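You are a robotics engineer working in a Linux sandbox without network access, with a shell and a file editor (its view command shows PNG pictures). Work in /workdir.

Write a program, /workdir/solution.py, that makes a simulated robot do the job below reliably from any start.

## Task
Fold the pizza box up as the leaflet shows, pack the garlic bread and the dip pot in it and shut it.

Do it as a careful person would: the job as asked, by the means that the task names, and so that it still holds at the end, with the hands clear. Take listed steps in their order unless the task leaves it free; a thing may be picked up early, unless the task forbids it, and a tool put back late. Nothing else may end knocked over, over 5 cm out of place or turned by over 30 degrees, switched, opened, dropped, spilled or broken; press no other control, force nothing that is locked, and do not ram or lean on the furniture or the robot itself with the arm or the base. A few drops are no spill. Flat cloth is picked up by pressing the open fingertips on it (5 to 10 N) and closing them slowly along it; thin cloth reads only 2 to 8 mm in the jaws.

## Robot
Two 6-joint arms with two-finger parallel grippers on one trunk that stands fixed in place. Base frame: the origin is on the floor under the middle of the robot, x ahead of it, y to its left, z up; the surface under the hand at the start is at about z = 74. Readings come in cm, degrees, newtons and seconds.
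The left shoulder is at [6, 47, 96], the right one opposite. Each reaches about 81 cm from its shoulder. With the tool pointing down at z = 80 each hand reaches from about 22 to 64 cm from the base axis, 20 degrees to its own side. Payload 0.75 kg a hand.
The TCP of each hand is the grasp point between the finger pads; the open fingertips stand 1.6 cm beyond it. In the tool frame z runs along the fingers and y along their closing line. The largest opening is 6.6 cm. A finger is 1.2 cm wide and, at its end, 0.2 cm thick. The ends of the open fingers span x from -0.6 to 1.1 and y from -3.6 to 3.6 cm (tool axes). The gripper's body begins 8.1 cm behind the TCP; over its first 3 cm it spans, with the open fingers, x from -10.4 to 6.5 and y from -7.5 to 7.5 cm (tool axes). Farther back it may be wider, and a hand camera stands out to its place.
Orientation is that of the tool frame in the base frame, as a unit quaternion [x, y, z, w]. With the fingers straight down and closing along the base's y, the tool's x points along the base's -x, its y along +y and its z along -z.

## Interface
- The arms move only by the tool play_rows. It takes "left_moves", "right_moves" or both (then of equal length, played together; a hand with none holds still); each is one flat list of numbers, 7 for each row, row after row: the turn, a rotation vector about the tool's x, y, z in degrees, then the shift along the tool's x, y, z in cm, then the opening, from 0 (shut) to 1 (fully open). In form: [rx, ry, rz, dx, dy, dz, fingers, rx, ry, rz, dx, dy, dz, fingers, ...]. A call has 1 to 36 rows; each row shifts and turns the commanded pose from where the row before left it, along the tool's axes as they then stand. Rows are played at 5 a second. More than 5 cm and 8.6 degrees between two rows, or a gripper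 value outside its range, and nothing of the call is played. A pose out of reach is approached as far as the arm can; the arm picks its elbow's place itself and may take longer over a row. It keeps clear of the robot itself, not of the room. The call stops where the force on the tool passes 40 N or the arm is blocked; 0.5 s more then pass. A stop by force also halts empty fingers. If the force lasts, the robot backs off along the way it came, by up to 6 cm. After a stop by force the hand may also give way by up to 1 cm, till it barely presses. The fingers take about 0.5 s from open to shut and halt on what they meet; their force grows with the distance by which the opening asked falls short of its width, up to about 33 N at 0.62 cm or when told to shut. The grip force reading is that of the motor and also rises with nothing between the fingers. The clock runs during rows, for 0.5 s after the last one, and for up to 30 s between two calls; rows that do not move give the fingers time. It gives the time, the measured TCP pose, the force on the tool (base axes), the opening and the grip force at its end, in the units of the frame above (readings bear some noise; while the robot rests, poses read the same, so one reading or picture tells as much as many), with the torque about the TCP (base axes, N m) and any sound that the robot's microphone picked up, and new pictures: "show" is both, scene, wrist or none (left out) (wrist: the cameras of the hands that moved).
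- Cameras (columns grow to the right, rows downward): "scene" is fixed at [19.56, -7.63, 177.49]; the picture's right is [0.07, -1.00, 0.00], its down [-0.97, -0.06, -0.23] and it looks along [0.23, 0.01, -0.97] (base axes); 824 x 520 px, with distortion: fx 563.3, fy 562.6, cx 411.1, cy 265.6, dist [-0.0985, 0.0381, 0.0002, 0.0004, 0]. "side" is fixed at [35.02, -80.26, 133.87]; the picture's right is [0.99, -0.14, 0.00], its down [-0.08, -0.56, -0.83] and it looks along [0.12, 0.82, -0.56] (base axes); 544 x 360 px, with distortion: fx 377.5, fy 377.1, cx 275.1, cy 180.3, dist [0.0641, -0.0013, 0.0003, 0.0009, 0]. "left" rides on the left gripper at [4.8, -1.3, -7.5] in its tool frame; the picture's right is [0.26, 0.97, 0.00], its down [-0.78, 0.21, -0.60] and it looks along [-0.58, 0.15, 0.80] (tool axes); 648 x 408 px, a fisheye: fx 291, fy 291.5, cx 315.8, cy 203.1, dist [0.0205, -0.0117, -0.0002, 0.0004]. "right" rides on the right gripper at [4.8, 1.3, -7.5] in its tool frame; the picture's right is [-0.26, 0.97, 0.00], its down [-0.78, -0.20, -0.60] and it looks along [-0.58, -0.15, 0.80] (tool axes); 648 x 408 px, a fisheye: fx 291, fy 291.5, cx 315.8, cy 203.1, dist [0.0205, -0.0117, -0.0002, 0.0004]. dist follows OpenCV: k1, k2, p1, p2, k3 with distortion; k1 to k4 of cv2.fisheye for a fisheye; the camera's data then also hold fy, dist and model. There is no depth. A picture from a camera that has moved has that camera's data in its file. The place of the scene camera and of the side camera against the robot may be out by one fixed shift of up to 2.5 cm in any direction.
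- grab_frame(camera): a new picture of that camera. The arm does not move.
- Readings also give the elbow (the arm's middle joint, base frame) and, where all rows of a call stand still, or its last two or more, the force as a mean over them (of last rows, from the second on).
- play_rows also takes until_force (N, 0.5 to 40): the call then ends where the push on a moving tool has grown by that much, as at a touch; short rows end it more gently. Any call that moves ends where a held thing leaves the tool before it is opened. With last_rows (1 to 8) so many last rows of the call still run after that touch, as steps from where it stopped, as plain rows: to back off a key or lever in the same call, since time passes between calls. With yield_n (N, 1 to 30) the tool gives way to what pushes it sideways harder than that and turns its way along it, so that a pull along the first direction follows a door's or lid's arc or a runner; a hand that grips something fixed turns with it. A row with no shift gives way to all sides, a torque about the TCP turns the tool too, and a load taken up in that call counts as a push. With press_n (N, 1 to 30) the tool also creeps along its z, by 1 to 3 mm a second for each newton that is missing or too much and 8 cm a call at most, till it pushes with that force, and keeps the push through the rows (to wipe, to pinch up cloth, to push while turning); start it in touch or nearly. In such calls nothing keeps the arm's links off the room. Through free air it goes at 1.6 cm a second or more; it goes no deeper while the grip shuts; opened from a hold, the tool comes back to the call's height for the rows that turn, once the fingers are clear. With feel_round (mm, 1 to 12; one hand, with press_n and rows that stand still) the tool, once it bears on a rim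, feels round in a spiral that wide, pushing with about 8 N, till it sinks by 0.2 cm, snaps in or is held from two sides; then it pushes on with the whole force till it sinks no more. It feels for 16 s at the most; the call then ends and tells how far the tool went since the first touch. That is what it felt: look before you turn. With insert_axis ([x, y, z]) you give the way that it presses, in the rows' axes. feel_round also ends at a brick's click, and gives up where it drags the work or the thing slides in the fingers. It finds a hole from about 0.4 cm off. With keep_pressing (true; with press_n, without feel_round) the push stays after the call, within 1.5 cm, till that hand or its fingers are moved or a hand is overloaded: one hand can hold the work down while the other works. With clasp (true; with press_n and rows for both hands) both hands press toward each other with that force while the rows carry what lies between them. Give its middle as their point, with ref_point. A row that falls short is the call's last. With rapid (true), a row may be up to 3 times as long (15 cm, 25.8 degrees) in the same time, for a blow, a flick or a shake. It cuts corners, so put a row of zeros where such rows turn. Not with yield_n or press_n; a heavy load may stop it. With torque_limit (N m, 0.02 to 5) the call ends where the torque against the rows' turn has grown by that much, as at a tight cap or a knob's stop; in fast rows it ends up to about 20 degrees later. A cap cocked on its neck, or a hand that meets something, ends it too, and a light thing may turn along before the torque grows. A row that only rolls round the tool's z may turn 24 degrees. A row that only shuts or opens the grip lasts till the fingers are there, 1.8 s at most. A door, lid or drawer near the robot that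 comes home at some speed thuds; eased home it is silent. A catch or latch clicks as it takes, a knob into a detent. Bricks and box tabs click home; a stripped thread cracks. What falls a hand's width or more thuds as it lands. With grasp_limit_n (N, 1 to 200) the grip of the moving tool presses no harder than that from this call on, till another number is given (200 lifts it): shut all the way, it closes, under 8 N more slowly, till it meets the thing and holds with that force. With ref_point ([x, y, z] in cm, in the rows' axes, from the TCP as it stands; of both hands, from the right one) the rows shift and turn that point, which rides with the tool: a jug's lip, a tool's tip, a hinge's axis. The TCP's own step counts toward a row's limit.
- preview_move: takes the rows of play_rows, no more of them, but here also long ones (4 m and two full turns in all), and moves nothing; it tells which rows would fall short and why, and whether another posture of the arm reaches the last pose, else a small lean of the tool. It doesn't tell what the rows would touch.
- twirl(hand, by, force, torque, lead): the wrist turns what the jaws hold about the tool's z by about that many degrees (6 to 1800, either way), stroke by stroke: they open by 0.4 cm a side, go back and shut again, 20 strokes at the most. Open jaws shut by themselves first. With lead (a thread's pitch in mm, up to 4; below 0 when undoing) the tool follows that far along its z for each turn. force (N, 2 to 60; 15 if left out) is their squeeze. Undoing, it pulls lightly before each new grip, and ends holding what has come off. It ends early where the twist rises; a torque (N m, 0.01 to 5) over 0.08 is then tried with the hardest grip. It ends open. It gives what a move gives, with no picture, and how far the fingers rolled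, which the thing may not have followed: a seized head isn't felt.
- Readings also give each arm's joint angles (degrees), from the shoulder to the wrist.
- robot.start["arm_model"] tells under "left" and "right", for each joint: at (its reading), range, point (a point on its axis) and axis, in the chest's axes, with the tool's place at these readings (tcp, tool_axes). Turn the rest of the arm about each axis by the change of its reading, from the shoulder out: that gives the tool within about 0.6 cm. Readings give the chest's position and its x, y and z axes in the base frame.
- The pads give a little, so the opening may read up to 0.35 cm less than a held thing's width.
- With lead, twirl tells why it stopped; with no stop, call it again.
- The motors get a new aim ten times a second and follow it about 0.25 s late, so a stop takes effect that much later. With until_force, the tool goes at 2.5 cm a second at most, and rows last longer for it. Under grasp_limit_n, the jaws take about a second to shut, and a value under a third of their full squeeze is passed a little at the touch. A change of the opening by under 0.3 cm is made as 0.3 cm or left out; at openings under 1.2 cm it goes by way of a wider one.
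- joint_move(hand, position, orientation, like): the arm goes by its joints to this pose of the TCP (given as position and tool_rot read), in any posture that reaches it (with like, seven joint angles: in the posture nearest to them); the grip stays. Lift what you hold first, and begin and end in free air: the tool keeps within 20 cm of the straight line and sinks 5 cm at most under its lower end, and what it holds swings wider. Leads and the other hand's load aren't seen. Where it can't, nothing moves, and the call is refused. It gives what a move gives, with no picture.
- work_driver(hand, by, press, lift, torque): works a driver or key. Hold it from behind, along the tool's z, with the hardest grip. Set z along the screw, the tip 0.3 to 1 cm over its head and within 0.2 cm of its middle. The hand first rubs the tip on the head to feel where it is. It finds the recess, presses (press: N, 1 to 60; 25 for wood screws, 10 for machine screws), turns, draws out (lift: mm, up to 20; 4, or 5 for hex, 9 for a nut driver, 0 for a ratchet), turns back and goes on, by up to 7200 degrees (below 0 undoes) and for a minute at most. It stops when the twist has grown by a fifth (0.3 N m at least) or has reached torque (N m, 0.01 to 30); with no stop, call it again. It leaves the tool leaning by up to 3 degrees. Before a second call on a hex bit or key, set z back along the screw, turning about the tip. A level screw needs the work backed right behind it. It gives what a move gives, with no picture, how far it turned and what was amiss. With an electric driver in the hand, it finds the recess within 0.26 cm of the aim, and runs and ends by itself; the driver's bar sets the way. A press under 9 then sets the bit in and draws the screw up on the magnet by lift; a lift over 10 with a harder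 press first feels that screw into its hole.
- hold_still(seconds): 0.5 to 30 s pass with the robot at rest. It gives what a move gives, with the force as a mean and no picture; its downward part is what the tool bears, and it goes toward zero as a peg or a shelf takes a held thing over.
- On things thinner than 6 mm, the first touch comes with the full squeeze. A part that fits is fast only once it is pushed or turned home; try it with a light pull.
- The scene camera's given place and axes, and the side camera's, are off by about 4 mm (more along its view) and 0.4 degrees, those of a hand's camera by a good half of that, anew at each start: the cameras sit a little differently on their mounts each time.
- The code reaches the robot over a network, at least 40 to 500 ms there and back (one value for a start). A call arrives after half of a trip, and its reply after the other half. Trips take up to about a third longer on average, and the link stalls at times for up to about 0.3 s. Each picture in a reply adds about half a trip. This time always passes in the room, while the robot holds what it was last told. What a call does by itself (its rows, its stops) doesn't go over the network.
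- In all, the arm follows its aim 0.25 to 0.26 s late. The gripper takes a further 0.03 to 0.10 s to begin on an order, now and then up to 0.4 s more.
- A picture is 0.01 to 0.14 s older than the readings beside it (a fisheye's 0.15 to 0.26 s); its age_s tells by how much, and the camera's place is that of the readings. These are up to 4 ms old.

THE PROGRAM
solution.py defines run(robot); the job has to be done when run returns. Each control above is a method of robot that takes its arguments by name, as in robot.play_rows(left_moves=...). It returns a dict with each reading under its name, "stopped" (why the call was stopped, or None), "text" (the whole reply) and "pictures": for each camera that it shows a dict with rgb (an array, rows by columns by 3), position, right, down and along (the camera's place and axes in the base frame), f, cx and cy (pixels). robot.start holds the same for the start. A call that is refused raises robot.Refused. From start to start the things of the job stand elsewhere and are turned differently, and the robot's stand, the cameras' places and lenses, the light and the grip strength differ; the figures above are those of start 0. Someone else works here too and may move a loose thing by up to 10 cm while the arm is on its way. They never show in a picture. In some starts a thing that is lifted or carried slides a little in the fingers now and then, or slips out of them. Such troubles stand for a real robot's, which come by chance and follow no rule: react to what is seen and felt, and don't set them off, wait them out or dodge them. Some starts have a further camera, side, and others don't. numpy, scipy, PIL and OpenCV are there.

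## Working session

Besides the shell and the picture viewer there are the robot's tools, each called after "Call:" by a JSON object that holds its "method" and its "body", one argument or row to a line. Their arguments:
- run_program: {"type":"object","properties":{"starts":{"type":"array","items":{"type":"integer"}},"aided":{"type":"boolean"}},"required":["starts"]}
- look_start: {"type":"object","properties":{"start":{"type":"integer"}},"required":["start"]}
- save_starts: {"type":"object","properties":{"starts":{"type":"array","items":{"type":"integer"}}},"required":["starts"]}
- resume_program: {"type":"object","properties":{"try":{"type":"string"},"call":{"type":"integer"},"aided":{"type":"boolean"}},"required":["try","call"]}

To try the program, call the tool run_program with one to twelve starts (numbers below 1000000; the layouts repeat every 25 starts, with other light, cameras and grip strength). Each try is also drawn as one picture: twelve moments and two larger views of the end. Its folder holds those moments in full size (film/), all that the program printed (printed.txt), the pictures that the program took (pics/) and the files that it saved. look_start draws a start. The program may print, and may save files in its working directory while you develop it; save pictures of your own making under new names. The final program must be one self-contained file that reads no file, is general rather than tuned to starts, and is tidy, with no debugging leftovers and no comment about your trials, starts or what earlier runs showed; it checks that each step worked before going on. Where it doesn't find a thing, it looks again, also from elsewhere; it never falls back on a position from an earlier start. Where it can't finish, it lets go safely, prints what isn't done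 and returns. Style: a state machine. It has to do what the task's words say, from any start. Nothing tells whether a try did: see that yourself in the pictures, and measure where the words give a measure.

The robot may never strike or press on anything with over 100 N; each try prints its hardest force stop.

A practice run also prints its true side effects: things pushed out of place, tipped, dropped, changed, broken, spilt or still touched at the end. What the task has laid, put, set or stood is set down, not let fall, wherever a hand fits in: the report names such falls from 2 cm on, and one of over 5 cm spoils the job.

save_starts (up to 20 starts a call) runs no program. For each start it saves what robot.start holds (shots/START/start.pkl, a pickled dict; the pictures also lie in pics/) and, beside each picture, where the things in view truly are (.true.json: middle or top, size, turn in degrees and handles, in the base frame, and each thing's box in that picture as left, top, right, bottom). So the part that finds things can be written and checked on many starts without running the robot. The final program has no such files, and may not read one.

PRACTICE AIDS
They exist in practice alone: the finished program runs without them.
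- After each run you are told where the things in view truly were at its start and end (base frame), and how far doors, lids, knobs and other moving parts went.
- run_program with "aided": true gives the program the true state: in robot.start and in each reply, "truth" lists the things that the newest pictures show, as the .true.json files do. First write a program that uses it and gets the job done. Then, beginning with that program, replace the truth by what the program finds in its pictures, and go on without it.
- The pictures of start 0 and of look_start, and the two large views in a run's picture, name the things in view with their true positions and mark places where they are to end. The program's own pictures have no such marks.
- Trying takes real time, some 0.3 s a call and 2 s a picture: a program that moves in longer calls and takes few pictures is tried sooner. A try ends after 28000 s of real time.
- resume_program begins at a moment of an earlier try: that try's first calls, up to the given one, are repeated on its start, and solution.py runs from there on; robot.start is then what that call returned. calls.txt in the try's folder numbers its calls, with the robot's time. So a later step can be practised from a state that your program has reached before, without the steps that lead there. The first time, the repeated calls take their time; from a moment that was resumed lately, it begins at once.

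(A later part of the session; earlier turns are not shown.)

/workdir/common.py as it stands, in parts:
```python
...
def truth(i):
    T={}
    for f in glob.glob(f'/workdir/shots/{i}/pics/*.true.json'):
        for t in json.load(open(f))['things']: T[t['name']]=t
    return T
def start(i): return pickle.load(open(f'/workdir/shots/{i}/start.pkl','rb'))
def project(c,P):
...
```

View /workdir/m1.png

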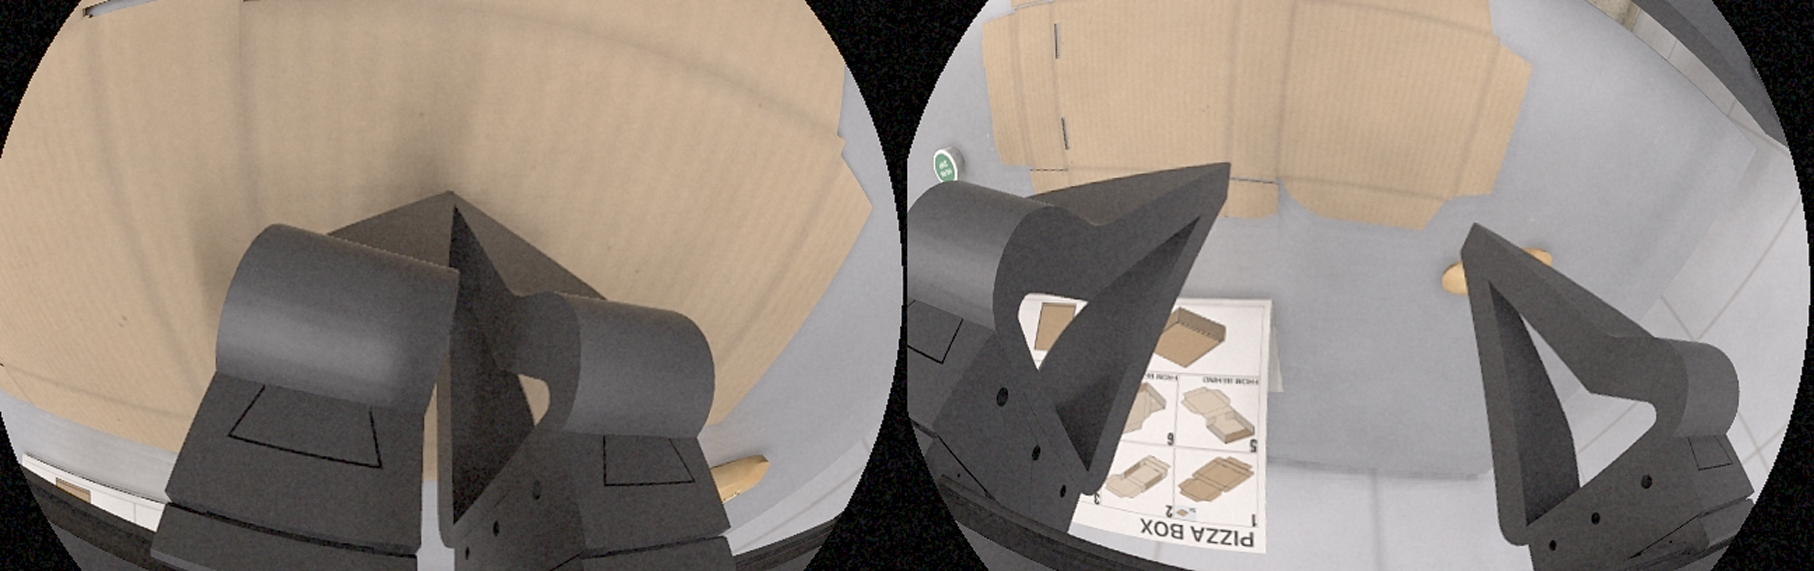

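```bash
mkdir -p /workdir/dev; cd /workdir; cat > dev/lib.py <<'E'
import numpy as np, pickle
from scipy.spatial.transform import Rotation as Rot
np.set_printoptions(precision=2, suppress=True, linewidth=200)
HANDS=('left','right')
def unit(v):
    v=np.asarray(v,float); return v/np.linalg.norm(v)
def rot(axis,deg): return Rot.from_rotvec(unit(axis)*np.radians(deg)).as_matrix()
def rotvec(R): return np.degrees(Rot.from_matrix(R).as_rotvec())
def from_rotvec(v): return Rot.from_rotvec(np.radians(v)).as_matrix()
X,Y,Z=np.eye(3)
def frame(z,y=None,x=None):
    z=unit(z)
    if y is not None:
        y=unit(np.asarray(y,float)-np.dot(y,z)*z); x=np.cross(y,z)
    else:
        x=unit(np.asarray(x,float)-np.dot(x,z)*z); y=np.cross(z,x)
    return np.stack([x,y,z],1)
DOWN=frame(-Z,Y)
class Rig:
    def __init__(s,robot):
        s.robot=robot; s.r=robot.start; s.log=[]
        s.cmd={h:s.read(h) for h in HANDS}
        s.grip={h:min(1,s.r[h+'_gripper_width']/6.6) for h in HANDS}
    def read(s,h):
        return np.array(s.r[h+'_position'],float),Rot.from_quat(s.r[h+'_tool_rot']).as_matrix()
    def force(s,h): return np.array(s.r[h+'_contact_force'])
    def interp(s,h,way,step,turn):
        p,R=s.cmd[h]; g=s.grip[h]; out=[]
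        for w in way:
            q=p if w[0] is None else np.asarray(w[0],float); S=R if w[1] is None else w[1]
            k=g if len(w)<3 or w[2] is None else w[2]
            rv=rotvec(R.T@S)
            n=max(1,int(np.ceil(max(np.linalg.norm(q-p)/step,np.linalg.norm(rv)/turn)-1e-6)))
            out+=[(p+(q-p)*i/n,R@from_rotvec(rv*i/n),g+(k-g)*i/n) for i in range(1,n+1)]
            p,R,g=q,S,k
        return out
    def move(s,step=3.0,turn=8.0,**kw):
        paths={h:s.interp(h,kw.pop(h),step,turn) for h in HANDS if h in kw}
        n=max(map(len,paths.values()))
        for h in paths: paths[h]+=[paths[h][-1]]*(n-len(paths[h]))
        show=kw.pop('show',None)
        for a in range(0,n,36):
            args=dict(kw); pre=dict(s.cmd)
            if show and a+36>=n: args['show']=show
            for h,path in paths.items():
                p,R=s.cmd[h]; rows=[]
                for q,S,g in path[a:a+36]:
                    rows+=list(rotvec(R.T@S))+list(R.T@(q-p))+[float(np.clip(g,0,1))]; p,R=q,S
                args[h+'_moves']=[float(v) for v in rows]; s.cmd[h]=(p,R); s.grip[h]=g
            s.r=s.robot.play_rows(**args)
            if s.r['stopped']:
                import re
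                m=re.search(r'row (\d+)',s.r['stopped']); k=int(m.group(1))-1 if m else 0
                for h,path in paths.items():
                    k=min(k,len(path)-a-1)
                    p0,R0=pre[h] if k==0 else path[a+k-1][:2]; p1,R1,g=path[a+k]
                    d=p1-p0; t=np.dot(s.read(h)[0]-p0,d)/max(d@d,1e-9)
                    s.cmd[h]=(p0+t*d,R0@from_rotvec(rotvec(R0.T@R1)*np.clip(t,0,1))); s.grip[h]=g
                print('  STOP',s.r['stopped'][:150]); return False
        return True
    def settle(s,h,p,R,n=2,tol=0.1):
        for _ in range(n):
            q,S=s.read(h); e=np.asarray(p)-q; er=rotvec(R@S.T)
            if np.linalg.norm(e)<tol and np.linalg.norm(er)<1: break
            s.move(**{h:[(s.cmd[h][0]+e,from_rotvec(er)@s.cmd[h][1])]})
    def snap(s,tag,*cams):
        for c in cams:
            r=s.robot.grab_frame(camera=c); p=r['pictures'][c]
            s.log.append(dict(tag=tag,cam=c,pic=p,truth=r.get('truth'),r={k:v for k,v in s.r.items() if k not in('pictures','text','truth')},cmd=dict(s.cmd)))
            if r.get('truth'): s.truth={**getattr(s,'truth',{}),**{t['name']:t for t in r['truth']}}
    def say(s,tag,*hands):
        t=tag
        for h in hands or HANDS:
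            p,R=s.read(h); t+=f" | {h[0]} {p} e{p-s.cmd[h][0]} a{rotvec(R@s.cmd[h][1].T).round(1)} F{s.force(h)} w{s.r[h+'_gripper_width']}"
        print(t)
    def save(s): pickle.dump(s.log,open('log.pkl','wb'))
E
cat > dev/e1.py <<'E'
def run(robot):
    g=Rig(robot)
    g.move(right=[([30,-55,108],DOWN)],left=[([38,0,120],frame([0.5,-1,0],x=[-1,0,0]))])
    R0=g.cmd['left'][1]
    g.say('a'); 
    for k,(a,gr) in enumerate([(0,1),(0,0),(45,1),(90,1),(90,0),(90,.5),(135,1),(180,1),(180,0)]):
        g.move(left=[(None,R0@rot(Z,a),gr)]*3); g.say(str(a),'left'); print(g.r['left_joint angles']); g.snap(f'{a} {gr}','scene','side')
    g.save()
E
cat dev/lib.py dev/e1.py > solution.py
```

```text
(no output)
```

Call:
{"method": "run_program", "body": {
  "starts": [0]
}}

```text
start 0: the program ran to its end; ended at 25 s after 28 calls; force stops 0; side effects: none; picture: runs/004_start0/film.png
truly, at the start (base frame, cm): pizza box middle [40.5, -10.1, 74.1], turned 8.0 degrees; garlic bread middle [51.2, 33.2, 75.2], turned 118.0 degrees; pizza box inside top [40.5, -9.9, 74.3], turned 8.0 degrees; dip pot middle [52.6, -38.2, 75.1], turned -71.0 degrees; pizza box lid middle [37.2, 13.4, 74.1], turned to 0.0 degrees (shut 90.0, open 0.0); pizza box left front ear middle [30.7, -23.8, 74.1], turned to -0.0 degrees (shut 90.0, open 0.0); pizza box back wall middle [38.8, 1.9, 74.1], turned to -0.0 degrees (shut 90.0, open 0.0); pizza box left lid wing middle [26.6, 12.3, 74.1], turned to 0.0 degrees (shut 90.0, open 0.0); pizza box front wall middle [42.2, -22.1, 74.1], turned to -0.0 degrees (shut 90.0, open 0.0); pizza box wall top middle [42.6, -24.9, 74.1], turned to -0.0 degrees (shut 90.0, open 0.0); pizza box inner wall middle [43.0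, -27.6, 74.1], turned to 0.0 degrees (shut 90.0, open 0.0); pizza box left back ear middle [27.3, 0.3, 74.1], turned to 0.0 degrees (shut 90.0, open 0.0); pizza box left side middle [29.0, -11.7, 74.1], turned to 0.0 degrees (shut 90.0, open 0.0); pizza box right lid wing middle [47.7, 15.2, 74.1], turned to 0.0 degrees (shut 90.0, open 0.0); pizza box lid flap middle [35.7, 24.5, 74.1], turned to 0.0 degrees (shut 90.0, open 0.0); pizza box right back ear middle [50.3, 3.5, 74.1], turned to 0.0 degrees (shut 90.0, open 0.0)
truly, at the end (base frame, cm): pizza box middle [40.5, -10.1, 74.1], turned 8.0 degrees; garlic bread middle [51.2, 33.2, 75.2], turned 118.0 degrees; pizza box inside top [40.5, -9.9, 74.3], turned 8.0 degrees; dip pot middle [52.6, -38.2, 75.1], turned -71.0 degrees
truly, parts that move: pizza box lid turns from 90 (shut) to 0 (open) degrees: 0 at the start, 0 to 0 on the way, 0 at the end; pizza box left front ear turns from 90 (shut) to 0 (open) degrees: -0 at the start, -0 to -0 on the way, -0 at the end; pizza box back wall turns from 90 (shut) to 0 (open) degrees: -0 at the start, -0 to -0 on the way, -0 at the end; pizza box left lid wing turns from 90 (shut) to 0 (open) degrees: 0 at the start, 0 to 0 on the way, 0 at the end; pizza box front wall turns from 90 (shut) to 0 (open) degrees: -0 at the start, -0 to -0 on the way, -0 at the end; pizza box wall top turns from 90 (shut) to 0 (open) degrees: -0 at the start, -0 to -0 on the way, -0 at the end; pizza box inner wall turns from 90 (shut) to 0 (open) degrees: 0 at the start, 0 to 0 on the way, 0 at the end; pizza box left back ear turns from 90 (shut) to 0 (open) degrees: 0 at the start, 0 to 0 on the way, 0 at the end
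a | l [ 37.89   0.36 120.56] e[-0.11  0.36  0.56] a[-0.3 -0.7  0.3] F[ 1.3 -2.7  5.9] w6.6 | r [ 29.99 -54.96 107.48] e[-0.01  0.04 -0.52] a[ 0.7  0.6 -0. ] F[-4.1  3.4 -9.4] w6.6
0 | l [ 37.87   0.35 120.54] e[-0.13  0.35  0.54] a[-0.5 -0.5  0.3] F[ 0.9 -2.8  3.9] w6.6
[51.6, 2.5, 0.0, 97.8, 132.9, 15.9, -44.2]
0 | l [ 37.91   0.37 120.45] e[-0.09  0.37  0.45] a[-0.4 -0.3  0.4] F[2.7 0.1 3.3] w0.0
[51.6, 2.5, 0.0, 97.9, 133.3, 15.7, -44.4]
45 | l [ 37.79   0.28 120.3 ] e[-0.21  0.28  0.3 ] a[-0.2  0.   0.1] F[-5.1  7.9 -0.7] w6.6
[51.6, 2.6, 0.0, 97.9, 131.4, 15.7, -87.4]
90 | l [ 37.82   0.29 120.35] e[-0.18  0.29  0.35] a[-0.4  0.   0.1] F[-1.1  3.2  0.5] w6.6
[51.6, 2.6, 0.0, 97.8, 131.9, 15.8, -132.8]
90 | l [ 37.76   0.21 120.29] e[-0.24  0.21  0.29] a[ 0.  -0.1  0.3] F[-3.3  4.4 -1.5] w0.0
[51.9, 2.6, 0.0, 97.8, 132.3, 15.3, -133.5]
90 | l [ 37.81   0.22 120.34] e[-0.19  0.22  0.34] a[-0.2 -0.1  0.4] F[-1.   3.   1.2] w3.3
[51.9, 2.6, 0.0, 97.8, 133.1, 15.3, -134.1]
135 | l [ 37.73   0.14 120.31] e[-0.27  0.14  0.31] a[ 0.   0.2 -0.1] F[-7.  10.  -3.6] w6.57
[51.8, 2.7, 0.0, 97.6, 130.2, 15.4, -176.1]
180 | l [ 37.79   0.21 120.29] e[-0.21  0.21  0.29] a[-19.4  39.6   0.1] F[-6.7  9.7 -4.4] w6.57
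[51.6, 2.7, 0.0, 97.5, 129.0, 15.4, -176.0]
180 | l [ 37.88   0.21 120.38] e[-0.12  0.21  0.38] a[-19.4  39.6   0.1] F[-6.7  9.4 -2.5] w0.0
[51.5, 2.7, 0.0, 97.2, 127.7, 15.3, -174.8]
```

```bash
cd /workdir; cat >> common.py <<'E'
from scipy.spatial.transform import Rotation as Rot
np.set_printoptions(precision=2, suppress=True, linewidth=200)
def plane(c,o,a,b,ar,br,res):
    U,V=np.meshgrid(np.arange(ar[0],ar[1],res),np.arange(br[0],br[1],res))
    P=np.asarray(o)+U[...,None]*a+V[...,None]*b
    px=project(c,P).reshape(U.shape+(2,)).astype(np.float32)
    return cv2.remap(c['rgb'],px[...,0],px[...,1],cv2.INTER_CUBIC)
def gam(x,g=0.6): return (255*(x/255.)**g).astype(np.uint8)
def pose(r,h): return np.array(r[h+'_position']),Rot.from_quat(r[h+'_tool_rot']).as_matrix()
def last(): return sorted(glob.glob('/workdir/runs/*'))[-1]
def log(d=None): return pickle.load(open((d or last())+'/log.pkl','rb'))
E
python3 -c "
from common import *
L=log();ims=[]
for e in L:
    if e['cam']!='scene' or e['tag'] not in('0 1','90 1','90 0','0 0'): continue
    p,R=pose(e['r'],'left');a=R[:,0] if e['tag'][0]=='0' else R[:,1]
    im=gam(plane(e['pic'],p,a,R[:,2],(-15,12),(-24,4),0.05),0.5).copy()
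    for k in range(-15,12):
        x=int((k+15)/.05);cv2.line(im,(x,0),(x,8 if k%5 else 999),(255,0,0),1)
    for k in range(-24,4):
        y=int((k+24)/.05);cv2.line(im,(0,y),(8 if k%5 else 999,y),(255,0,0),1)
    ims.append(im)
cv2.imwrite('m1.png',np.vstack([np.hstack(ims[:2]),np.hstack(ims[2:])])[...,::-1])
"
```

```text
(no output)
```

View /workdir/m1.png

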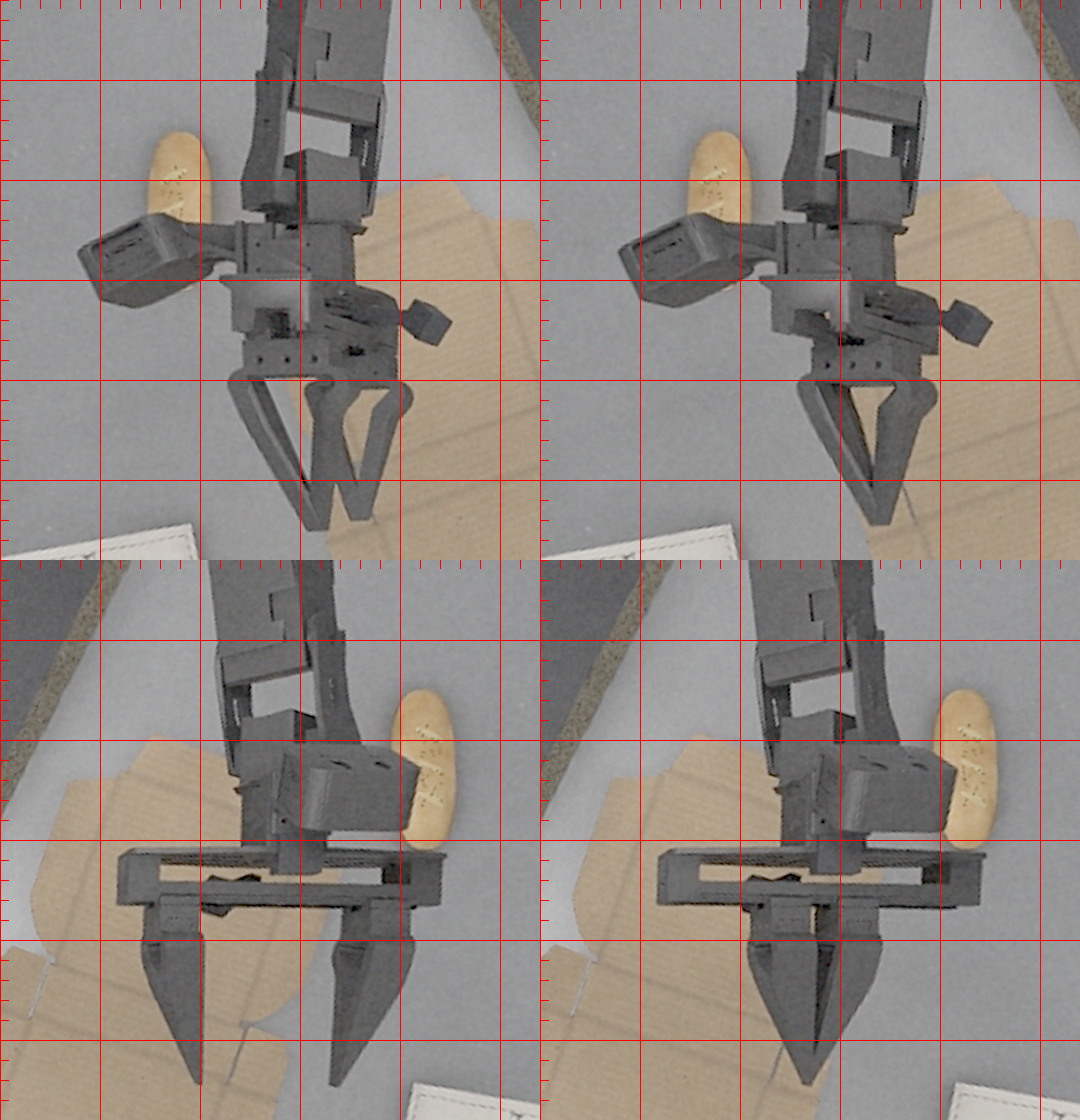

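```bash
cd /workdir; cat >> dev/lib.py <<'E'
def angles(g):
    return ' '.join(f"{n[10:].replace(' ','_')}={t['now']:.0f}" for n,t in sorted(g.truth.items()) if 'now' in t and abs(t['now'])>0.6)+f" box={g.truth['pizza box']['centre']} {g.truth['pizza box']['yaw']} t{g.truth['pizza box']['tilt']}"
def boxframe(g):
    b=g.truth['pizza box']; return np.array(b['centre'][:2]+[74.0]),rot(Z,b['yaw'])
def tcp(tip,R,y=0): return np.asarray(tip)-R@np.array([0,y,1.6])
def touch(g,h,d=4,f=4):
    p,R=g.cmd[h]; g.move(step=0.3,until_force=f,**{h:[(p-d*Z,R)]})
E
cat > dev/e2.py <<'E'
def run(robot):
    g=Rig(robot); g.truth={t['name']:t for t in robot.start['truth']}
    o,B=boxframe(g); W=lambda u,v,w: o+B@np.array([u,v,w]); U,V=B[:,0],B[:,1]
    RL=frame(-Z-0.4*V,x=-U)
    th=np.radians(45); RR=frame(-Z*np.cos(th)+V*np.sin(th),y=V)
    g.move(left=[(tcp(W(0,0,10),RL),RL,0),(tcp(W(0,0,2.5),RL),RL,0)],right=[(tcp(W(0,-22,10),RR,-3.4),RR,1),(tcp(W(0,-22,2),RR,-3.4),RR,1)])
    g.say('a'); touch(g,'left',f=6); g.say('hold'); g.move(left=[(g.cmd['left'][0]-0.4*Z,None)])
    touch(g,'right'); g.say('touch'); g.snap('t','scene','side','right'); print(angles(g))
    for i in range(8):
        g.move(step=0.25,right=[(g.cmd['right'][0]+0.5*V,None)]); g.say('push','right'); g.snap('p','side'); print(angles(g))
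    g.snap('t','right')
    for i in range(6):
        g.move(step=0.25,right=[(g.cmd['right'][0]+0.2*V+0.7*Z,None)]); g.say('lift','right'); g.snap('p','side'); print(angles(g))
    g.snap('t','right')
    g.save()
E
cat dev/lib.py dev/e2.py > solution.py
```

```text
(no output)
```

Call:
{"method": "run_program", "body": {
  "starts": [0],
  "aided": true
}}

```text
start 0: the program ran to its end; ended at 30 s after 37 calls; force stops 0; side effects: none; picture: runs/005_start0/film.png
truly, at the start (base frame, cm): pizza box middle [40.5, -10.1, 74.1], turned 8.0 degrees; garlic bread middle [51.2, 33.2, 75.2], turned 118.0 degrees; pizza box inside top [40.5, -9.9, 74.3], turned 8.0 degrees; dip pot middle [52.6, -38.2, 75.1], turned -71.0 degrees; pizza box lid middle [37.2, 13.4, 74.1], turned to 0.0 degrees (shut 90.0, open 0.0); pizza box left front ear middle [30.7, -23.8, 74.1], turned to -0.0 degrees (shut 90.0, open 0.0); pizza box back wall middle [38.8, 1.9, 74.1], turned to -0.0 degrees (shut 90.0, open 0.0); pizza box left lid wing middle [26.6, 12.3, 74.1], turned to 0.0 degrees (shut 90.0, open 0.0); pizza box front wall middle [42.2, -22.1, 74.1], turned to -0.0 degrees (shut 90.0, open 0.0); pizza box wall top middle [42.6, -24.9, 74.1], turned to -0.0 degrees (shut 90.0, open 0.0); pizza box inner wall middle [43.0, -27.6, 74.1], turned to 0.0 degrees (shut 90.0, open 0.0); pizza box left back ear middle [27.3, 0.3, 74.1], turned to 0.0 degrees (shut 90.0, open 0.0); pizza box left side middle [29.0, -11.7, 74.1], turned to 0.0 degrees (shut 90.0, open 0.0); pizza box right lid wing middle [47.7, 15.2, 74.1], turned to 0.0 degrees (shut 90.0, open 0.0); pizza box lid flap middle [35.7, 24.5, 74.1], turned to 0.0 degrees (shut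 90.0, open 0.0); pizza box right back ear middle [50.3, 3.5, 74.1], turned to 0.0 degrees (shut 90.0, open 0.0)
truly, at the end (base frame, cm): pizza box middle [40.5, -10.1, 74.1], turned 8.0 degrees; garlic bread middle [51.2, 33.2, 75.2], turned 118.0 degrees; pizza box inside top [40.5, -9.9, 74.3], turned 8.0 degrees; dip pot middle [52.6, -38.2, 75.1], turned -71.0 degrees; pizza box wall top middle [42.6, -24.9, 74.1], turned to -0.0 degrees (shut 90.0, open 0.0); pizza box inner wall middle [43.0, -27.6, 74.1], turned to 0.0 degrees (shut 90.0, open 0.0); pizza box front wall middle [42.2, -22.1, 74.1], turned to -0.0 degrees (shut 90.0, open 0.0); pizza box back wall middle [38.8, 1.9, 74.1], turned to -0.0 degrees (shut 90.0, open 0.0); pizza box left side middle [29.0, -11.7, 74.1], turned to 0.0 degrees (shut 90.0, open 0.0); pizza box right side middle [52.0, -8.5, 74.1], turned to 0.0 degrees (shut 90.0, open 0.0); pizza box left front ear middle [30.7, -23.8, 74.1], turned to -0.0 degrees (shut 90.0, open 0.0); pizza box right front ear middle [53.7, -20.6, 74.1], turned to -0.0 degrees (shut 90.0, open 0.0); pizza box left back ear middle [27.3, 0.3, 74.1], turned to 0.0 degrees (shut 90.0, open 0.0); pizza box right back ear middle [50.3, 3.5, 74.1], turned to 0.0 degrees (shut 90.0, open 0.0); pizza box lid middle [37.2, 13.4, 74.1], turned to 0.0 degrees (shut 90.0, open 0.0); pizza box left lid wing middle [26.6, 12.3, 74.1], turned to 0.0 degrees (shut 90.0, open 0.0)
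truly, parts that move: pizza box lid turns from 90 (shut) to 0 (open) degrees: 0 at the start, 0 to 0 on the way, 0 at the end; pizza box left front ear turns from 90 (shut) to 0 (open) degrees: -0 at the start, -0 to -0 on the way, -0 at the end; pizza box back wall turns from 90 (shut) to 0 (open) degrees: -0 at the start, -0 to -0 on the way, -0 at the end; pizza box left lid wing turns from 90 (shut) to 0 (open) degrees: 0 at the start, 0 to 0 on the way, 0 at the end; pizza box front wall turns from 90 (shut) to 0 (open) degrees: -0 at the start, -0 to -0 on the way, -0 at the end; pizza box wall top turns from 90 (shut) to 0 (open) degrees: -0 at the start, -0 to -0 on the way, -0 at the end; pizza box inner wall turns from 90 (shut) to 0 (open) degrees: 0 at the start, 0 to 0 on the way, 0 at the end; pizza box left back ear turns from 90 (shut) to 0 (open) degrees: 0 at the start, 0 to 0 on the way, 0 at the end
 0.42] a[ 0.4 -0.5  0.1] F[-1.8 -0.4  5.6] w6.6
  STOP stopped in row 2 (left hand): the force on the tool changed by as much as was asked; the commanded pose now lies on the row's line, as far along as th
hold | l [40.51 -9.21 77.87] e[0.09 0.3  0.  ] a[ 0.3 -0.   0.3] F[ 2.2 -1.7 -1.9] w0.0 | r [ 43.53 -30.46  79.93] e[0.15 0.17 0.39] a[ 0.4 -0.4  0.2] F[-1.1  0.5 -1.6] w6.6
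  STOP stopped in row 3 (right hand): the force on the tool changed by as much as was asked; the commanded pose now lies on the row's line, as far along as t
touch | l [40.55 -9.27 78.32] e[0.13 0.24 0.85] a[ 0.4 -0.   0.3] F[ 1.7 -2.6 -0.7] w0.0 | r [ 43.56 -30.46  79.92] e[0.18 0.17 0.  ] a[ 0.5 -0.5  0.2] F[ 0.1 -0.9 -0.4] w6.6
 box=[40.5, -10.1, 74.1] 8.0 t0
push | r [ 43.44 -30.05  79.92] e[0.12 0.08 0.  ] a[ 0.3 -0.4  0.4] F[ 1.5 -1.9  0.6] w6.6
 box=[40.5, -10.1, 74.1] 8.0 t0
push | r [ 43.41 -29.53  79.91] e[ 0.16  0.11 -0.01] a[ 0.3 -0.4  0.4] F[ 2.5 -1.3  0.6] w6.6
 box=[40.5, -10.1, 74.1] 8.0 t0
push | r [ 43.34 -29.04  79.93] e[0.16 0.1  0.01] a[ 0.3 -0.3  0.3] F[-1.9 -1.3  0.8] w6.6
 box=[40.5, -10.1, 74.1] 8.0 t0
push | r [ 43.3  -28.61  79.91] e[ 0.19  0.03 -0.01] a[ 0.3 -0.3  0.3] F[ 1.9 -2.  -0.6] w6.6
 box=[40.5, -10.1, 74.1] 8.0 t0
push | r [ 43.21 -28.11  79.92] e[0.17 0.04 0.  ] a[ 0.3 -0.3  0.3] F[ 3.7 -1.3 -0.4] w6.6
 box=[40.5, -10.1, 74.1] 8.0 t0
push | r [ 43.17 -27.52  79.93] e[0.2  0.13 0.01] a[ 0.3 -0.4  0.4] F[ 9.1 -0.2 -0.4] w6.6
 box=[40.5, -10.1, 74.1] 8.0 t0
push | r [ 42.99 -27.04  79.9 ] e[ 0.09  0.12 -0.02] a[ 0.2 -0.1  0.4] F[ 0.7 -1.5 -0.4] w6.6
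 box=[40.5, -10.1, 74.1] 8.0 t0
push | r [ 42.97 -26.54  79.91] e[ 0.14  0.12 -0.01] a[ 0.2 -0.2  0.3] F[ 5.6 -1.1 -1.3] w6.6
 box=[40.5, -10.1, 74.1] 8.0 t0
lift | r [ 42.82 -26.36  79.89] e[ 0.02  0.11 -0.73] a[ 0.   0.6 -0.1] F[ 7.4  2.  -9. ] w6.6
 box=[40.5, -10.1, 74.1] 8.0 t0
lift | r [ 42.77 -26.26  80.44] e[-0.    0.01 -0.88] a[-0.2  0.8 -0.1] F[ 6.5  1.3 -9.8] w6.6
 box=[40.5, -10.1, 74.1] 8.0 t0
lift | r [ 42.73 -26.06  81.11] e[-0.01  0.01 -0.91] a[-0.2  0.8 -0.1] F[ 5.9  1.3 -8.9] w6.6
 box=[40.5, -10.1, 74.1] 8.0 t0
lift | r [ 42.73 -25.73  81.99] e[ 0.01  0.14 -0.73] a[-0.   0.6 -0.1] F[ 10.5   1.9 -10.2] w6.6
 box=[40.5, -10.1, 74.1] 8.0 t0
lift | r [ 42.71 -25.65  82.55] e[ 0.02  0.02 -0.87] a[-0.   0.5 -0.2] F[11.2  2.3 -9.2] w6.6
 box=[40.5, -10.1, 74.1] 8.0 t0
lift | r [ 42.62 -25.53  83.1 ] e[-0.04 -0.05 -1.02] a[-0.2  0.8 -0.1] F[ 4.8  0.7 -9.4] w6.6
 box=[40.5, -10.1, 74.1] 8.0 t0
```

```bash
cd /workdir; cat >> dev/lib.py <<'E'
def touch(g,h,d=5,lag=1.0,dirn=-Z):
    for i in range(int(d/0.6)):
        a=g.read(h)[0]; g.move(step=0.3,**{h:[(g.cmd[h][0]+0.6*dirn,None)]}); b=g.read(h)[0]
        if (b-a)@dirn<0.15 and (g.cmd[h][0]-b)@dirn>lag: return True
    return False
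def tipof(g,h,y=0):
    p,R=g.read(h); return p+R@np.array([0,y,1.6])
E
cat > dev/e2.py <<'E'
def run(robot):
    g=Rig(robot); g.truth={t['name']:t for t in robot.start['truth']}
    o,B=boxframe(g); W=lambda u,v,w: o+B@np.array([u,v,w]); U,V=B[:,0],B[:,1]
    def st(tag,h='right',y=-3.4):
        g.snap(tag,'side'); print(tag,(tipof(g,h,y)-o)@B,'e',(g.read(h)[0]-g.cmd[h][0])@B,angles(g))
    RL=frame(-Z-0.4*V,x=-U)
    th=np.radians(45); RR=frame(-Z*np.cos(th)+V*np.sin(th),y=V)
    g.move(left=[(tcp(W(0,0,10),RL),RL,0),(tcp(W(0,0,1.5),RL),RL,0)],right=[(tcp(W(0,-22,10),RR,-3.4),RR,1),(tcp(W(0,-22,1),RR,-3.4),RR,1)])
    touch(g,'left'); st('hold','left',0)
    touch(g,'right'); st('touch'); g.snap('t','right')
    g.move(step=0.25,right=[(g.cmd['right'][0]+(g.read('right')[0]-g.cmd['right'][0]-0.5)[2]*Z,None)])
    for i in range(7):
        g.move(step=0.25,right=[(g.cmd['right'][0]+0.5*V,None)]); st('push')
    g.snap('t','right')
    for i in range(6):
        g.move(step=0.25,right=[(g.cmd['right'][0]+0.2*V+0.7*Z,None)]); st('lift')
    g.snap('t','right')
    g.save()
E
cat dev/lib.py dev/e2.py > solution.py
```

```text
(no output)
```

Call:
{"method": "run_program", "body": {
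  "starts": [0],
  "aided": true
}}

```text
start 0: the program ran to its end; ended at 33 s after 39 calls; force stops 0; side effects: pizza box is still touched; picture: runs/006_start0/film.png
truly, at the start (base frame, cm): pizza box middle [40.5, -10.1, 74.1], turned 8.0 degrees; garlic bread middle [51.2, 33.2, 75.2], turned 118.0 degrees; pizza box inside top [40.5, -9.9, 74.3], turned 8.0 degrees; dip pot middle [52.6, -38.2, 75.1], turned -71.0 degrees; pizza box lid middle [37.2, 13.4, 74.1], turned to 0.0 degrees (shut 90.0, open 0.0); pizza box left front ear middle [30.7, -23.8, 74.1], turned to -0.0 degrees (shut 90.0, open 0.0); pizza box back wall middle [38.8, 1.9, 74.1], turned to -0.0 degrees (shut 90.0, open 0.0); pizza box left lid wing middle [26.6, 12.3, 74.1], turned to 0.0 degrees (shut 90.0, open 0.0); pizza box front wall middle [42.2, -22.1, 74.1], turned to -0.0 degrees (shut 90.0, open 0.0); pizza box wall top middle [42.6, -24.9, 74.1], turned to -0.0 degrees (shut 90.0, open 0.0); pizza box inner wall middle [43.0, -27.6, 74.1], turned to 0.0 degrees (shut 90.0, open 0.0); pizza box left back ear middle [27.3, 0.3, 74.1], turned to 0.0 degrees (shut 90.0, open 0.0); pizza box left side middle [29.0, -11.7, 74.1], turned to 0.0 degrees (shut 90.0, open 0.0); pizza box right lid wing middle [47.7, 15.2, 74.1], turned to 0.0 degrees (shut 90.0, open 0.0); pizza box lid flap middle [35.7, 24.5, 74.1], turned to 0.0 degrees (shut 90.0, open 0.0); pizza box right back ear middle [50.3, 3.5, 74.1], turned to 0.0 degrees (shut 90.0, open 0.0)
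truly, at the end (base frame, cm): pizza box middle [40.4, -8.5, 74.1], turned 8.0 degrees; garlic bread middle [51.2, 33.2, 75.2], turned 118.0 degrees; pizza box inside top [40.4, -8.3, 74.3], turned 8.0 degrees; dip pot middle [52.6, -38.2, 75.1], turned -71.0 degrees; pizza box inner wall middle [43.0, -25.9, 74.4], turned to 1.4 degrees (shut 90.0, open 0.0); pizza box wall top middle [42.6, -23.2, 74.2], turned to 1.3 degrees (shut 90.0, open 0.0); pizza box front wall middle [42.2, -20.5, 74.2], turned to 0.7 degrees (shut 90.0, open 0.0); pizza box right side middle [51.9, -6.7, 74.2], turned to 0.0 degrees (shut 90.0, open 0.0); pizza box left side middle [28.9, -10.2, 74.2], turned to 0.0 degrees (shut 90.0, open 0.0); pizza box left front ear middle [30.7, -22.3, 74.2], turned to 0.0 degrees (shut 90.0, open 0.0); pizza box back wall middle [38.6, 3.5, 74.1], turned to 0.0 degrees (shut 90.0, open 0.0); pizza box right front ear middle [53.7, -18.9, 74.2], turned to 0.0 degrees (shut 90.0, open 0.0); pizza box right back ear middle [50.1, 5.2, 74.2], turned to 0.0 degrees (shut 90.0, open 0.0); pizza box left back ear middle [27.2, 1.8, 74.2], turned to 0.0 degrees (shut 90.0, open 0.0); pizza box lid middle [36.9, 15.0, 74.1], turned to -0.0 degrees (shut 90.0, open 0.0); pizza box right lid wing middle [47.4, 16.9, 74.2], turned to 0.0 degrees (shut 90.0, open 0.0)
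truly, parts that move: pizza box lid turns from 90 (shut) to 0 (open) degrees: 0 at the start, 0 to 0 on the way, -0 at the end; pizza box left front ear turns from 90 (shut) to 0 (open) degrees: -0 at the start, -0 to -0 on the way, 0 at the end; pizza box back wall turns from 90 (shut) to 0 (open) degrees: -0 at the start, -0 to -0 on the way, 0 at the end; pizza box left lid wing turns from 90 (shut) to 0 (open) degrees: 0 at the start, 0 to 0 on the way, 0 at the end; pizza box front wall turns from 90 (shut) to 0 (open) degrees: -0 at the start, -0 to 1.6 on the way, 0.7 at the end; pizza box wall top turns from 90 (shut) to 0 (open) degrees: -0 at the start, -0 to 1.3 on the way, 1.3 at the end; pizza box inner wall turns from 90 (shut) to 0 (open) degrees: 0 at the start, 0 to 1.4 on the way, 1.4 at the end; pizza box left back ear turns from 90 (shut) to 0 (open) degrees: 0 at the start, 0 to 0 on the way, 0 at the end
hold [ 0.34 -0.23  0.76] e [ 0.34 -0.22  1.05]  box=[40.6, -10.3, 74.1] 8.0 t0
touch [  0.03 -21.82   0.34] e [0.05 0.14 1.15]  box=[40.6, -10.3, 74.1] 8.0 t0
push [  0.03 -21.79   0.38] e [ 0.06 -0.34  0.54]  box=[40.6, -10.3, 74.1] 8.0 t0
push [  0.08 -21.76   0.39] e [ 0.14 -0.8   0.55]  box=[40.6, -10.3, 74.1] 8.0 t0
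push [  0.32 -20.69   0.46] e [ 0.31 -0.21  0.61]  box=[40.6, -10.3, 74.1] 8.0 t0
push [  0.32 -20.67   0.44] e [ 0.33 -0.69  0.59]  box=[40.6, -10.4, 74.1] 8.0 t0
push [  0.35 -20.64   0.41] e [ 0.4  -1.16  0.56]  box=[40.6, -10.4, 74.1] 8.0 t0
push [  0.49 -19.42   0.48] e [ 0.49 -0.44  0.63]  box=[40.5, -9.2, 74.1] 8.0 t0
push [  0.58 -19.17   0.47] e [ 0.57 -0.69  0.62]  box=[40.5, -8.9, 74.1] 9.0 t0
lift [  0.39 -18.69   0.48] e [ 0.42 -0.41 -0.07]  box=[40.4, -8.5, 74.1] 9.0 t0
lift [  0.15 -18.64   0.47] e [ 0.19 -0.54 -0.78]  box=[40.4, -8.5, 74.1] 9.0 t0
lift [  0.04 -18.6    0.84] e [ 0.12 -0.69 -1.12] front_wall=2 box=[40.4, -8.5, 74.1] 8.0 t0
lift [ -0.14 -17.72   1.67] e [-0.08 -0.02 -0.98] front_wall=1 inner_wall=1 wall_top=1 box=[40.4, -8.5, 74.1] 8.0 t0
lift [ -0.12 -17.49   2.5 ] e [-0.05 -0.   -0.85] front_wall=1 inner_wall=1 wall_top=1 box=[40.4, -8.5, 74.1] 8.0 t0
lift [ -0.04 -17.29   3.21] e [ 0.01 -0.   -0.84] front_wall=1 inner_wall=1 wall_top=1 box=[40.4, -8.5, 74.1] 8.0 t0
```

```bash
cd /workdir; cat >> common.py <<'E'
def sheet(ims,cols,path='m1.png',scale=1.0):
    h=max(i.shape[0] for i in ims);w=max(i.shape[1] for i in ims)
    ims=[np.pad(i,((0,h-i.shape[0]),(0,w-i.shape[1]),(0,0))) for i in ims]
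    while len(ims)%cols: ims.append(np.zeros_like(ims[0]))
    m=np.vstack([np.hstack(ims[r:r+cols]) for r in range(0,len(ims),cols)])
    cv2.imwrite('/workdir/'+path,cv2.resize(m,None,fx=scale,fy=scale,interpolation=cv2.INTER_AREA if scale<1 else cv2.INTER_CUBIC)[...,::-1])
def label(im,t):
    im=im.copy();cv2.putText(im,str(t),(4,16),0,0.55,(255,255,0),2);return im
E
python3 -c "
from common import *
L=log()
for e in L:
    if e['cam']=='side': print(e['tag'],e['r']['left_position'],e['r']['left_contact_force'],e['r']['right_contact_force'])
sheet([gam(e['pic']['rgb'],.7) for e in L if e['cam']=='right']+[L[-2]['pic']['rgb']],2)
"
```

```text
hold [40.78, -9.68, 76.24] [-3.5, 5.8, 7.7] [-4.6, -1.6, 5.2]
touch [40.83, -9.72, 76.2] [0.0, -0.1, 7.3] [-21.0, -7.0, 24.1]
push [40.83, -9.72, 76.2] [-0.2, 1.1, 7.5] [-6.1, -10.3, 13.5]
push [40.82, -9.73, 76.17] [-0.3, 1.5, 7.3] [-1.6, -15.6, 15.9]
push [40.8, -9.74, 76.18] [0.2, 1.8, 8.6] [-4.4, -4.0, 5.3]
push [40.82, -9.75, 76.19] [-0.2, 1.3, 7.2] [-0.7, -12.0, 11.9]
push [40.83, -9.74, 76.18] [-0.4, 1.4, 7.0] [0.6, -17.2, 14.8]
push [40.86, -9.72, 76.22] [-1.2, 2.0, 8.6] [-3.0, -7.1, 7.9]
push [40.87, -9.7, 76.21] [0.2, 3.4, 6.9] [-0.2, -11.2, 10.1]
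lift [40.87, -9.7, 76.21] [-1.6, 3.3, 7.0] [6.4, -5.4, 0.0]
lift [40.87, -9.69, 76.19] [-1.6, 3.4, 7.9] [15.7, -4.6, -9.5]
lift [40.87, -9.69, 76.19] [-0.4, 3.9, 7.0] [11.4, -4.2, -11.2]
lift [40.87, -9.7, 76.19] [-0.7, 2.8, 7.3] [13.4, 0.8, -10.9]
lift [40.87, -9.7, 76.19] [-0.2, 3.8, 7.5] [9.3, 1.9, -10.5]
lift [40.87, -9.7, 76.19] [-1.1, 2.8, 7.1] [12.6, 2.3, -9.3]
```

View /workdir/m1.png

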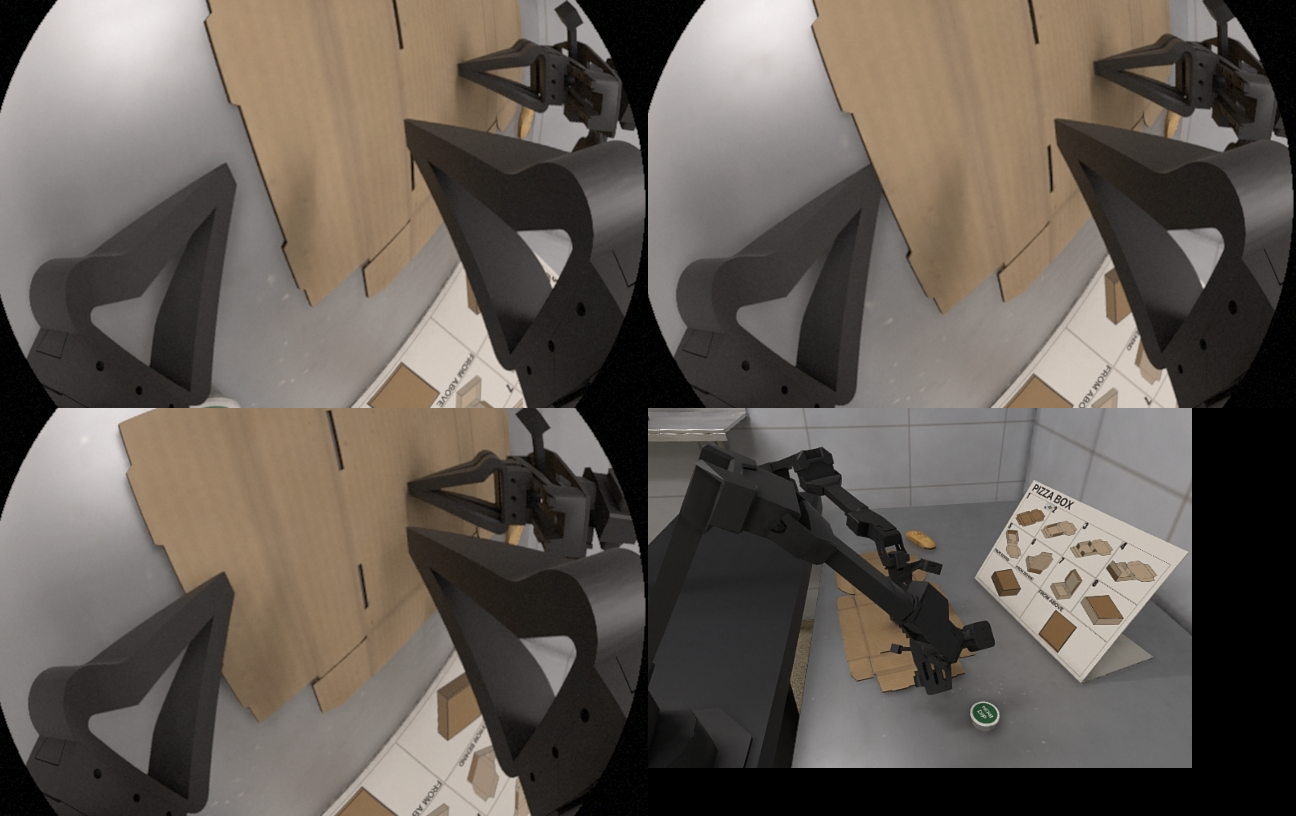

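```bash
cd /workdir; cat > dev/e2.py <<'E'
def run(robot):
    g=Rig(robot); g.truth={t['name']:t for t in robot.start['truth']}
    o,B=boxframe(g); W=lambda u,v,w: o+B@np.array([u,v,w]); U,V=B[:,0],B[:,1]
    def st(tag,h='right',y=0):
        g.snap(tag,'side'); print(tag,(tipof(g,h,y)-o)@B,'e',(g.read(h)[0]-g.cmd[h][0])@B,angles(g))
    RL=frame(-Z-0.6*V+0.3*U,x=-U)
    RR=frame(-Z+0.6*V+0.15*U,y=U)
    if RR[1,0]>0: RR=RR@rot(Z,180)
    s=np.sign(RR[:,1]@U); yl=-3.4*s
    g.move(left=[(tcp(W(0,8,10),RL),RL,0),(tcp(W(0,8,1.5),RL),RL,0)],right=[(tcp(W(-15.5,-5,10),RR,yl),RR,1),(tcp(W(-15.5,-5,1),RR,yl),RR,1)])
    touch(g,'left'); g.move(step=.3,left=[(g.cmd['left'][0]-1.2*Z,None)]); st('hold','left'); print(g.force('left'))
    touch(g,'right',lag=0.6); st('touch',y=yl); g.snap('t','right')
    g.move(step=0.25,right=[(g.cmd['right'][0]+(g.read('right')[0]-g.cmd['right'][0]-0.3)[2]*Z,None)])
    for i in range(3):
        g.move(step=0.25,right=[(g.cmd['right'][0]+0.85*U,None)]); st('push',y=yl)
    g.snap('t','right')
    for i in range(5):
        g.move(step=0.25,right=[(g.cmd['right'][0]+0.2*U+0.6*Z,None)]); st('lift',y=yl)
    g.snap('t','right')
    g.save()
E
cat dev/lib.py dev/e2.py > solution.py
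```

```text
(no output)
```

Call:
{"method": "run_program", "body": {
  "starts": [0],
  "aided": true
}}

```text
start 0: the program ran to its end; ended at 29 s after 30 calls; force stops 0; side effects: pizza box is still touched; picture: runs/007_start0/film.png
truly, at the start (base frame, cm): pizza box middle [40.5, -10.1, 74.1], turned 8.0 degrees; garlic bread middle [51.2, 33.2, 75.2], turned 118.0 degrees; pizza box inside top [40.5, -9.9, 74.3], turned 8.0 degrees; dip pot middle [52.6, -38.2, 75.1], turned -71.0 degrees; pizza box lid middle [37.2, 13.4, 74.1], turned to 0.0 degrees (shut 90.0, open 0.0); pizza box left front ear middle [30.7, -23.8, 74.1], turned to -0.0 degrees (shut 90.0, open 0.0); pizza box back wall middle [38.8, 1.9, 74.1], turned to -0.0 degrees (shut 90.0, open 0.0); pizza box left lid wing middle [26.6, 12.3, 74.1], turned to 0.0 degrees (shut 90.0, open 0.0); pizza box front wall middle [42.2, -22.1, 74.1], turned to -0.0 degrees (shut 90.0, open 0.0); pizza box wall top middle [42.6, -24.9, 74.1], turned to -0.0 degrees (shut 90.0, open 0.0); pizza box inner wall middle [43.0, -27.6, 74.1], turned to 0.0 degrees (shut 90.0, open 0.0); pizza box left back ear middle [27.3, 0.3, 74.1], turned to 0.0 degrees (shut 90.0, open 0.0); pizza box left side middle [29.0, -11.7, 74.1], turned to 0.0 degrees (shut 90.0, open 0.0); pizza box right lid wing middle [47.7, 15.2, 74.1], turned to 0.0 degrees (shut 90.0, open 0.0); pizza box lid flap middle [35.7, 24.5, 74.1], turned to 0.0 degrees (shut 90.0, open 0.0); pizza box right back ear middle [50.3, 3.5, 74.1], turned to 0.0 degrees (shut 90.0, open 0.0)
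truly, at the end (base frame, cm): pizza box middle [41.0, -10.9, 74.1], turned 8.0 degrees; garlic bread middle [51.2, 33.2, 75.2], turned 118.0 degrees; pizza box inside top [41.0, -10.7, 74.3], turned 8.0 degrees; dip pot middle [52.6, -38.2, 75.1], turned -71.0 degrees; pizza box back wall middle [39.3, 1.1, 74.1], turned to 0.0 degrees (shut 90.0, open 0.0); pizza box left side middle [29.5, -12.6, 74.2], turned to 0.1 degrees (shut 90.0, open 0.0); pizza box left front ear middle [31.3, -24.7, 74.2], turned to 0.0 degrees (shut 90.0, open 0.0); pizza box left back ear middle [27.8, -0.6, 74.2], turned to 0.0 degrees (shut 90.0, open 0.0); pizza box front wall middle [42.7, -22.9, 74.2], turned to 0.0 degrees (shut 90.0, open 0.0); pizza box right back ear middle [50.8, 2.7, 74.2], turned to 0.0 degrees (shut 90.0, open 0.0); pizza box wall top middle [43.1, -25.7, 74.2], turned to -0.0 degrees (shut 90.0, open 0.0); pizza box right side middle [52.5, -9.3, 74.2], turned to 0.0 degrees (shut 90.0, open 0.0); pizza box lid middle [37.6, 12.6, 74.1], turned to -0.0 degrees (shut 90.0, open 0.0); pizza box inner wall middle [43.5, -28.4, 74.2], turned to -0.0 degrees (shut 90.0, open 0.0); pizza box left lid wing middle [27.1, 11.4, 74.2], turned to 0.0 degrees (shut 90.0, open 0.0); pizza box right lid wing middle [48.1, 14.4, 74.2], turned to 0.0 degrees (shut 90.0, open 0.0)
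truly, parts that move: pizza box lid turns from 90 (shut) to 0 (open) degrees: 0 at the start, 0 to 0 on the way, -0 at the end; pizza box left front ear turns from 90 (shut) to 0 (open) degrees: -0 at the start, -0 to -0 on the way, 0 at the end; pizza box back wall turns from 90 (shut) to 0 (open) degrees: -0 at the start, -0 to -0 on the way, 0 at the end; pizza box left lid wing turns from 90 (shut) to 0 (open) degrees: 0 at the start, 0 to 0 on the way, 0 at the end; pizza box front wall turns from 90 (shut) to 0 (open) degrees: -0 at the start, -0 to -0 on the way, 0 at the end; pizza box wall top turns from 90 (shut) to 0 (open) degrees: -0 at the start, -0 to -0 on the way, -0 at the end; pizza box inner wall turns from 90 (shut) to 0 (open) degrees: 0 at the start, 0 to 0 on the way, -0 at the end; pizza box left back ear turns from 90 (shut) to 0 (open) degrees: 0 at the start, 0 to 0 on the way, 0 at the end
hold [0.53 7.05 0.64] e [ 0.51 -0.9   2.7 ]  box=[40.9, -10.7, 74.1] 8.0 t0
[-8.7 14.5 20.9]
touch [-15.01  -4.9    0.84] e [0.45 0.12 1.13]  box=[40.9, -10.8, 74.1] 8.0 t0
push [-14.73  -4.92   0.97] e [-0.09  0.09  0.37]  box=[40.9, -10.8, 74.1] 8.0 t0
push [-13.86  -5.01   0.88] e [-0.07  0.    0.29]  box=[40.9, -10.8, 74.1] 8.0 t0
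push [-13.2   -4.87   0.89] e [-0.25  0.16  0.28]  box=[40.9, -10.9, 74.1] 8.0 t0
lift [-13.19  -5.07   0.89] e [-0.42 -0.04 -0.35]  box=[41.0, -10.9, 74.1] 8.0 t0
lift [-13.18  -5.33   0.96] e [-0.6  -0.28 -0.9 ]  box=[41.0, -10.9, 74.1] 8.0 t0
lift [-12.94  -5.28   1.51] e [-0.56 -0.24 -0.95]  box=[41.0, -10.9, 74.1] 8.0 t0
lift [-12.66  -5.32   2.09] e [-0.48 -0.28 -0.98]  box=[41.0, -10.9, 74.1] 8.0 t0
lift [-12.46  -5.32   2.67] e [-0.48 -0.27 -1.  ]  box=[41.0, -10.9, 74.1] 8.0 t0
```

```bash
cd /workdir; python3 -c "
from common import *
L=log()
sheet([gam(e['pic']['rgb'],.7) for e in L if e['cam']=='right']+[L[-2]['pic']['rgb']],2)
"
```

```text
(no output)
```

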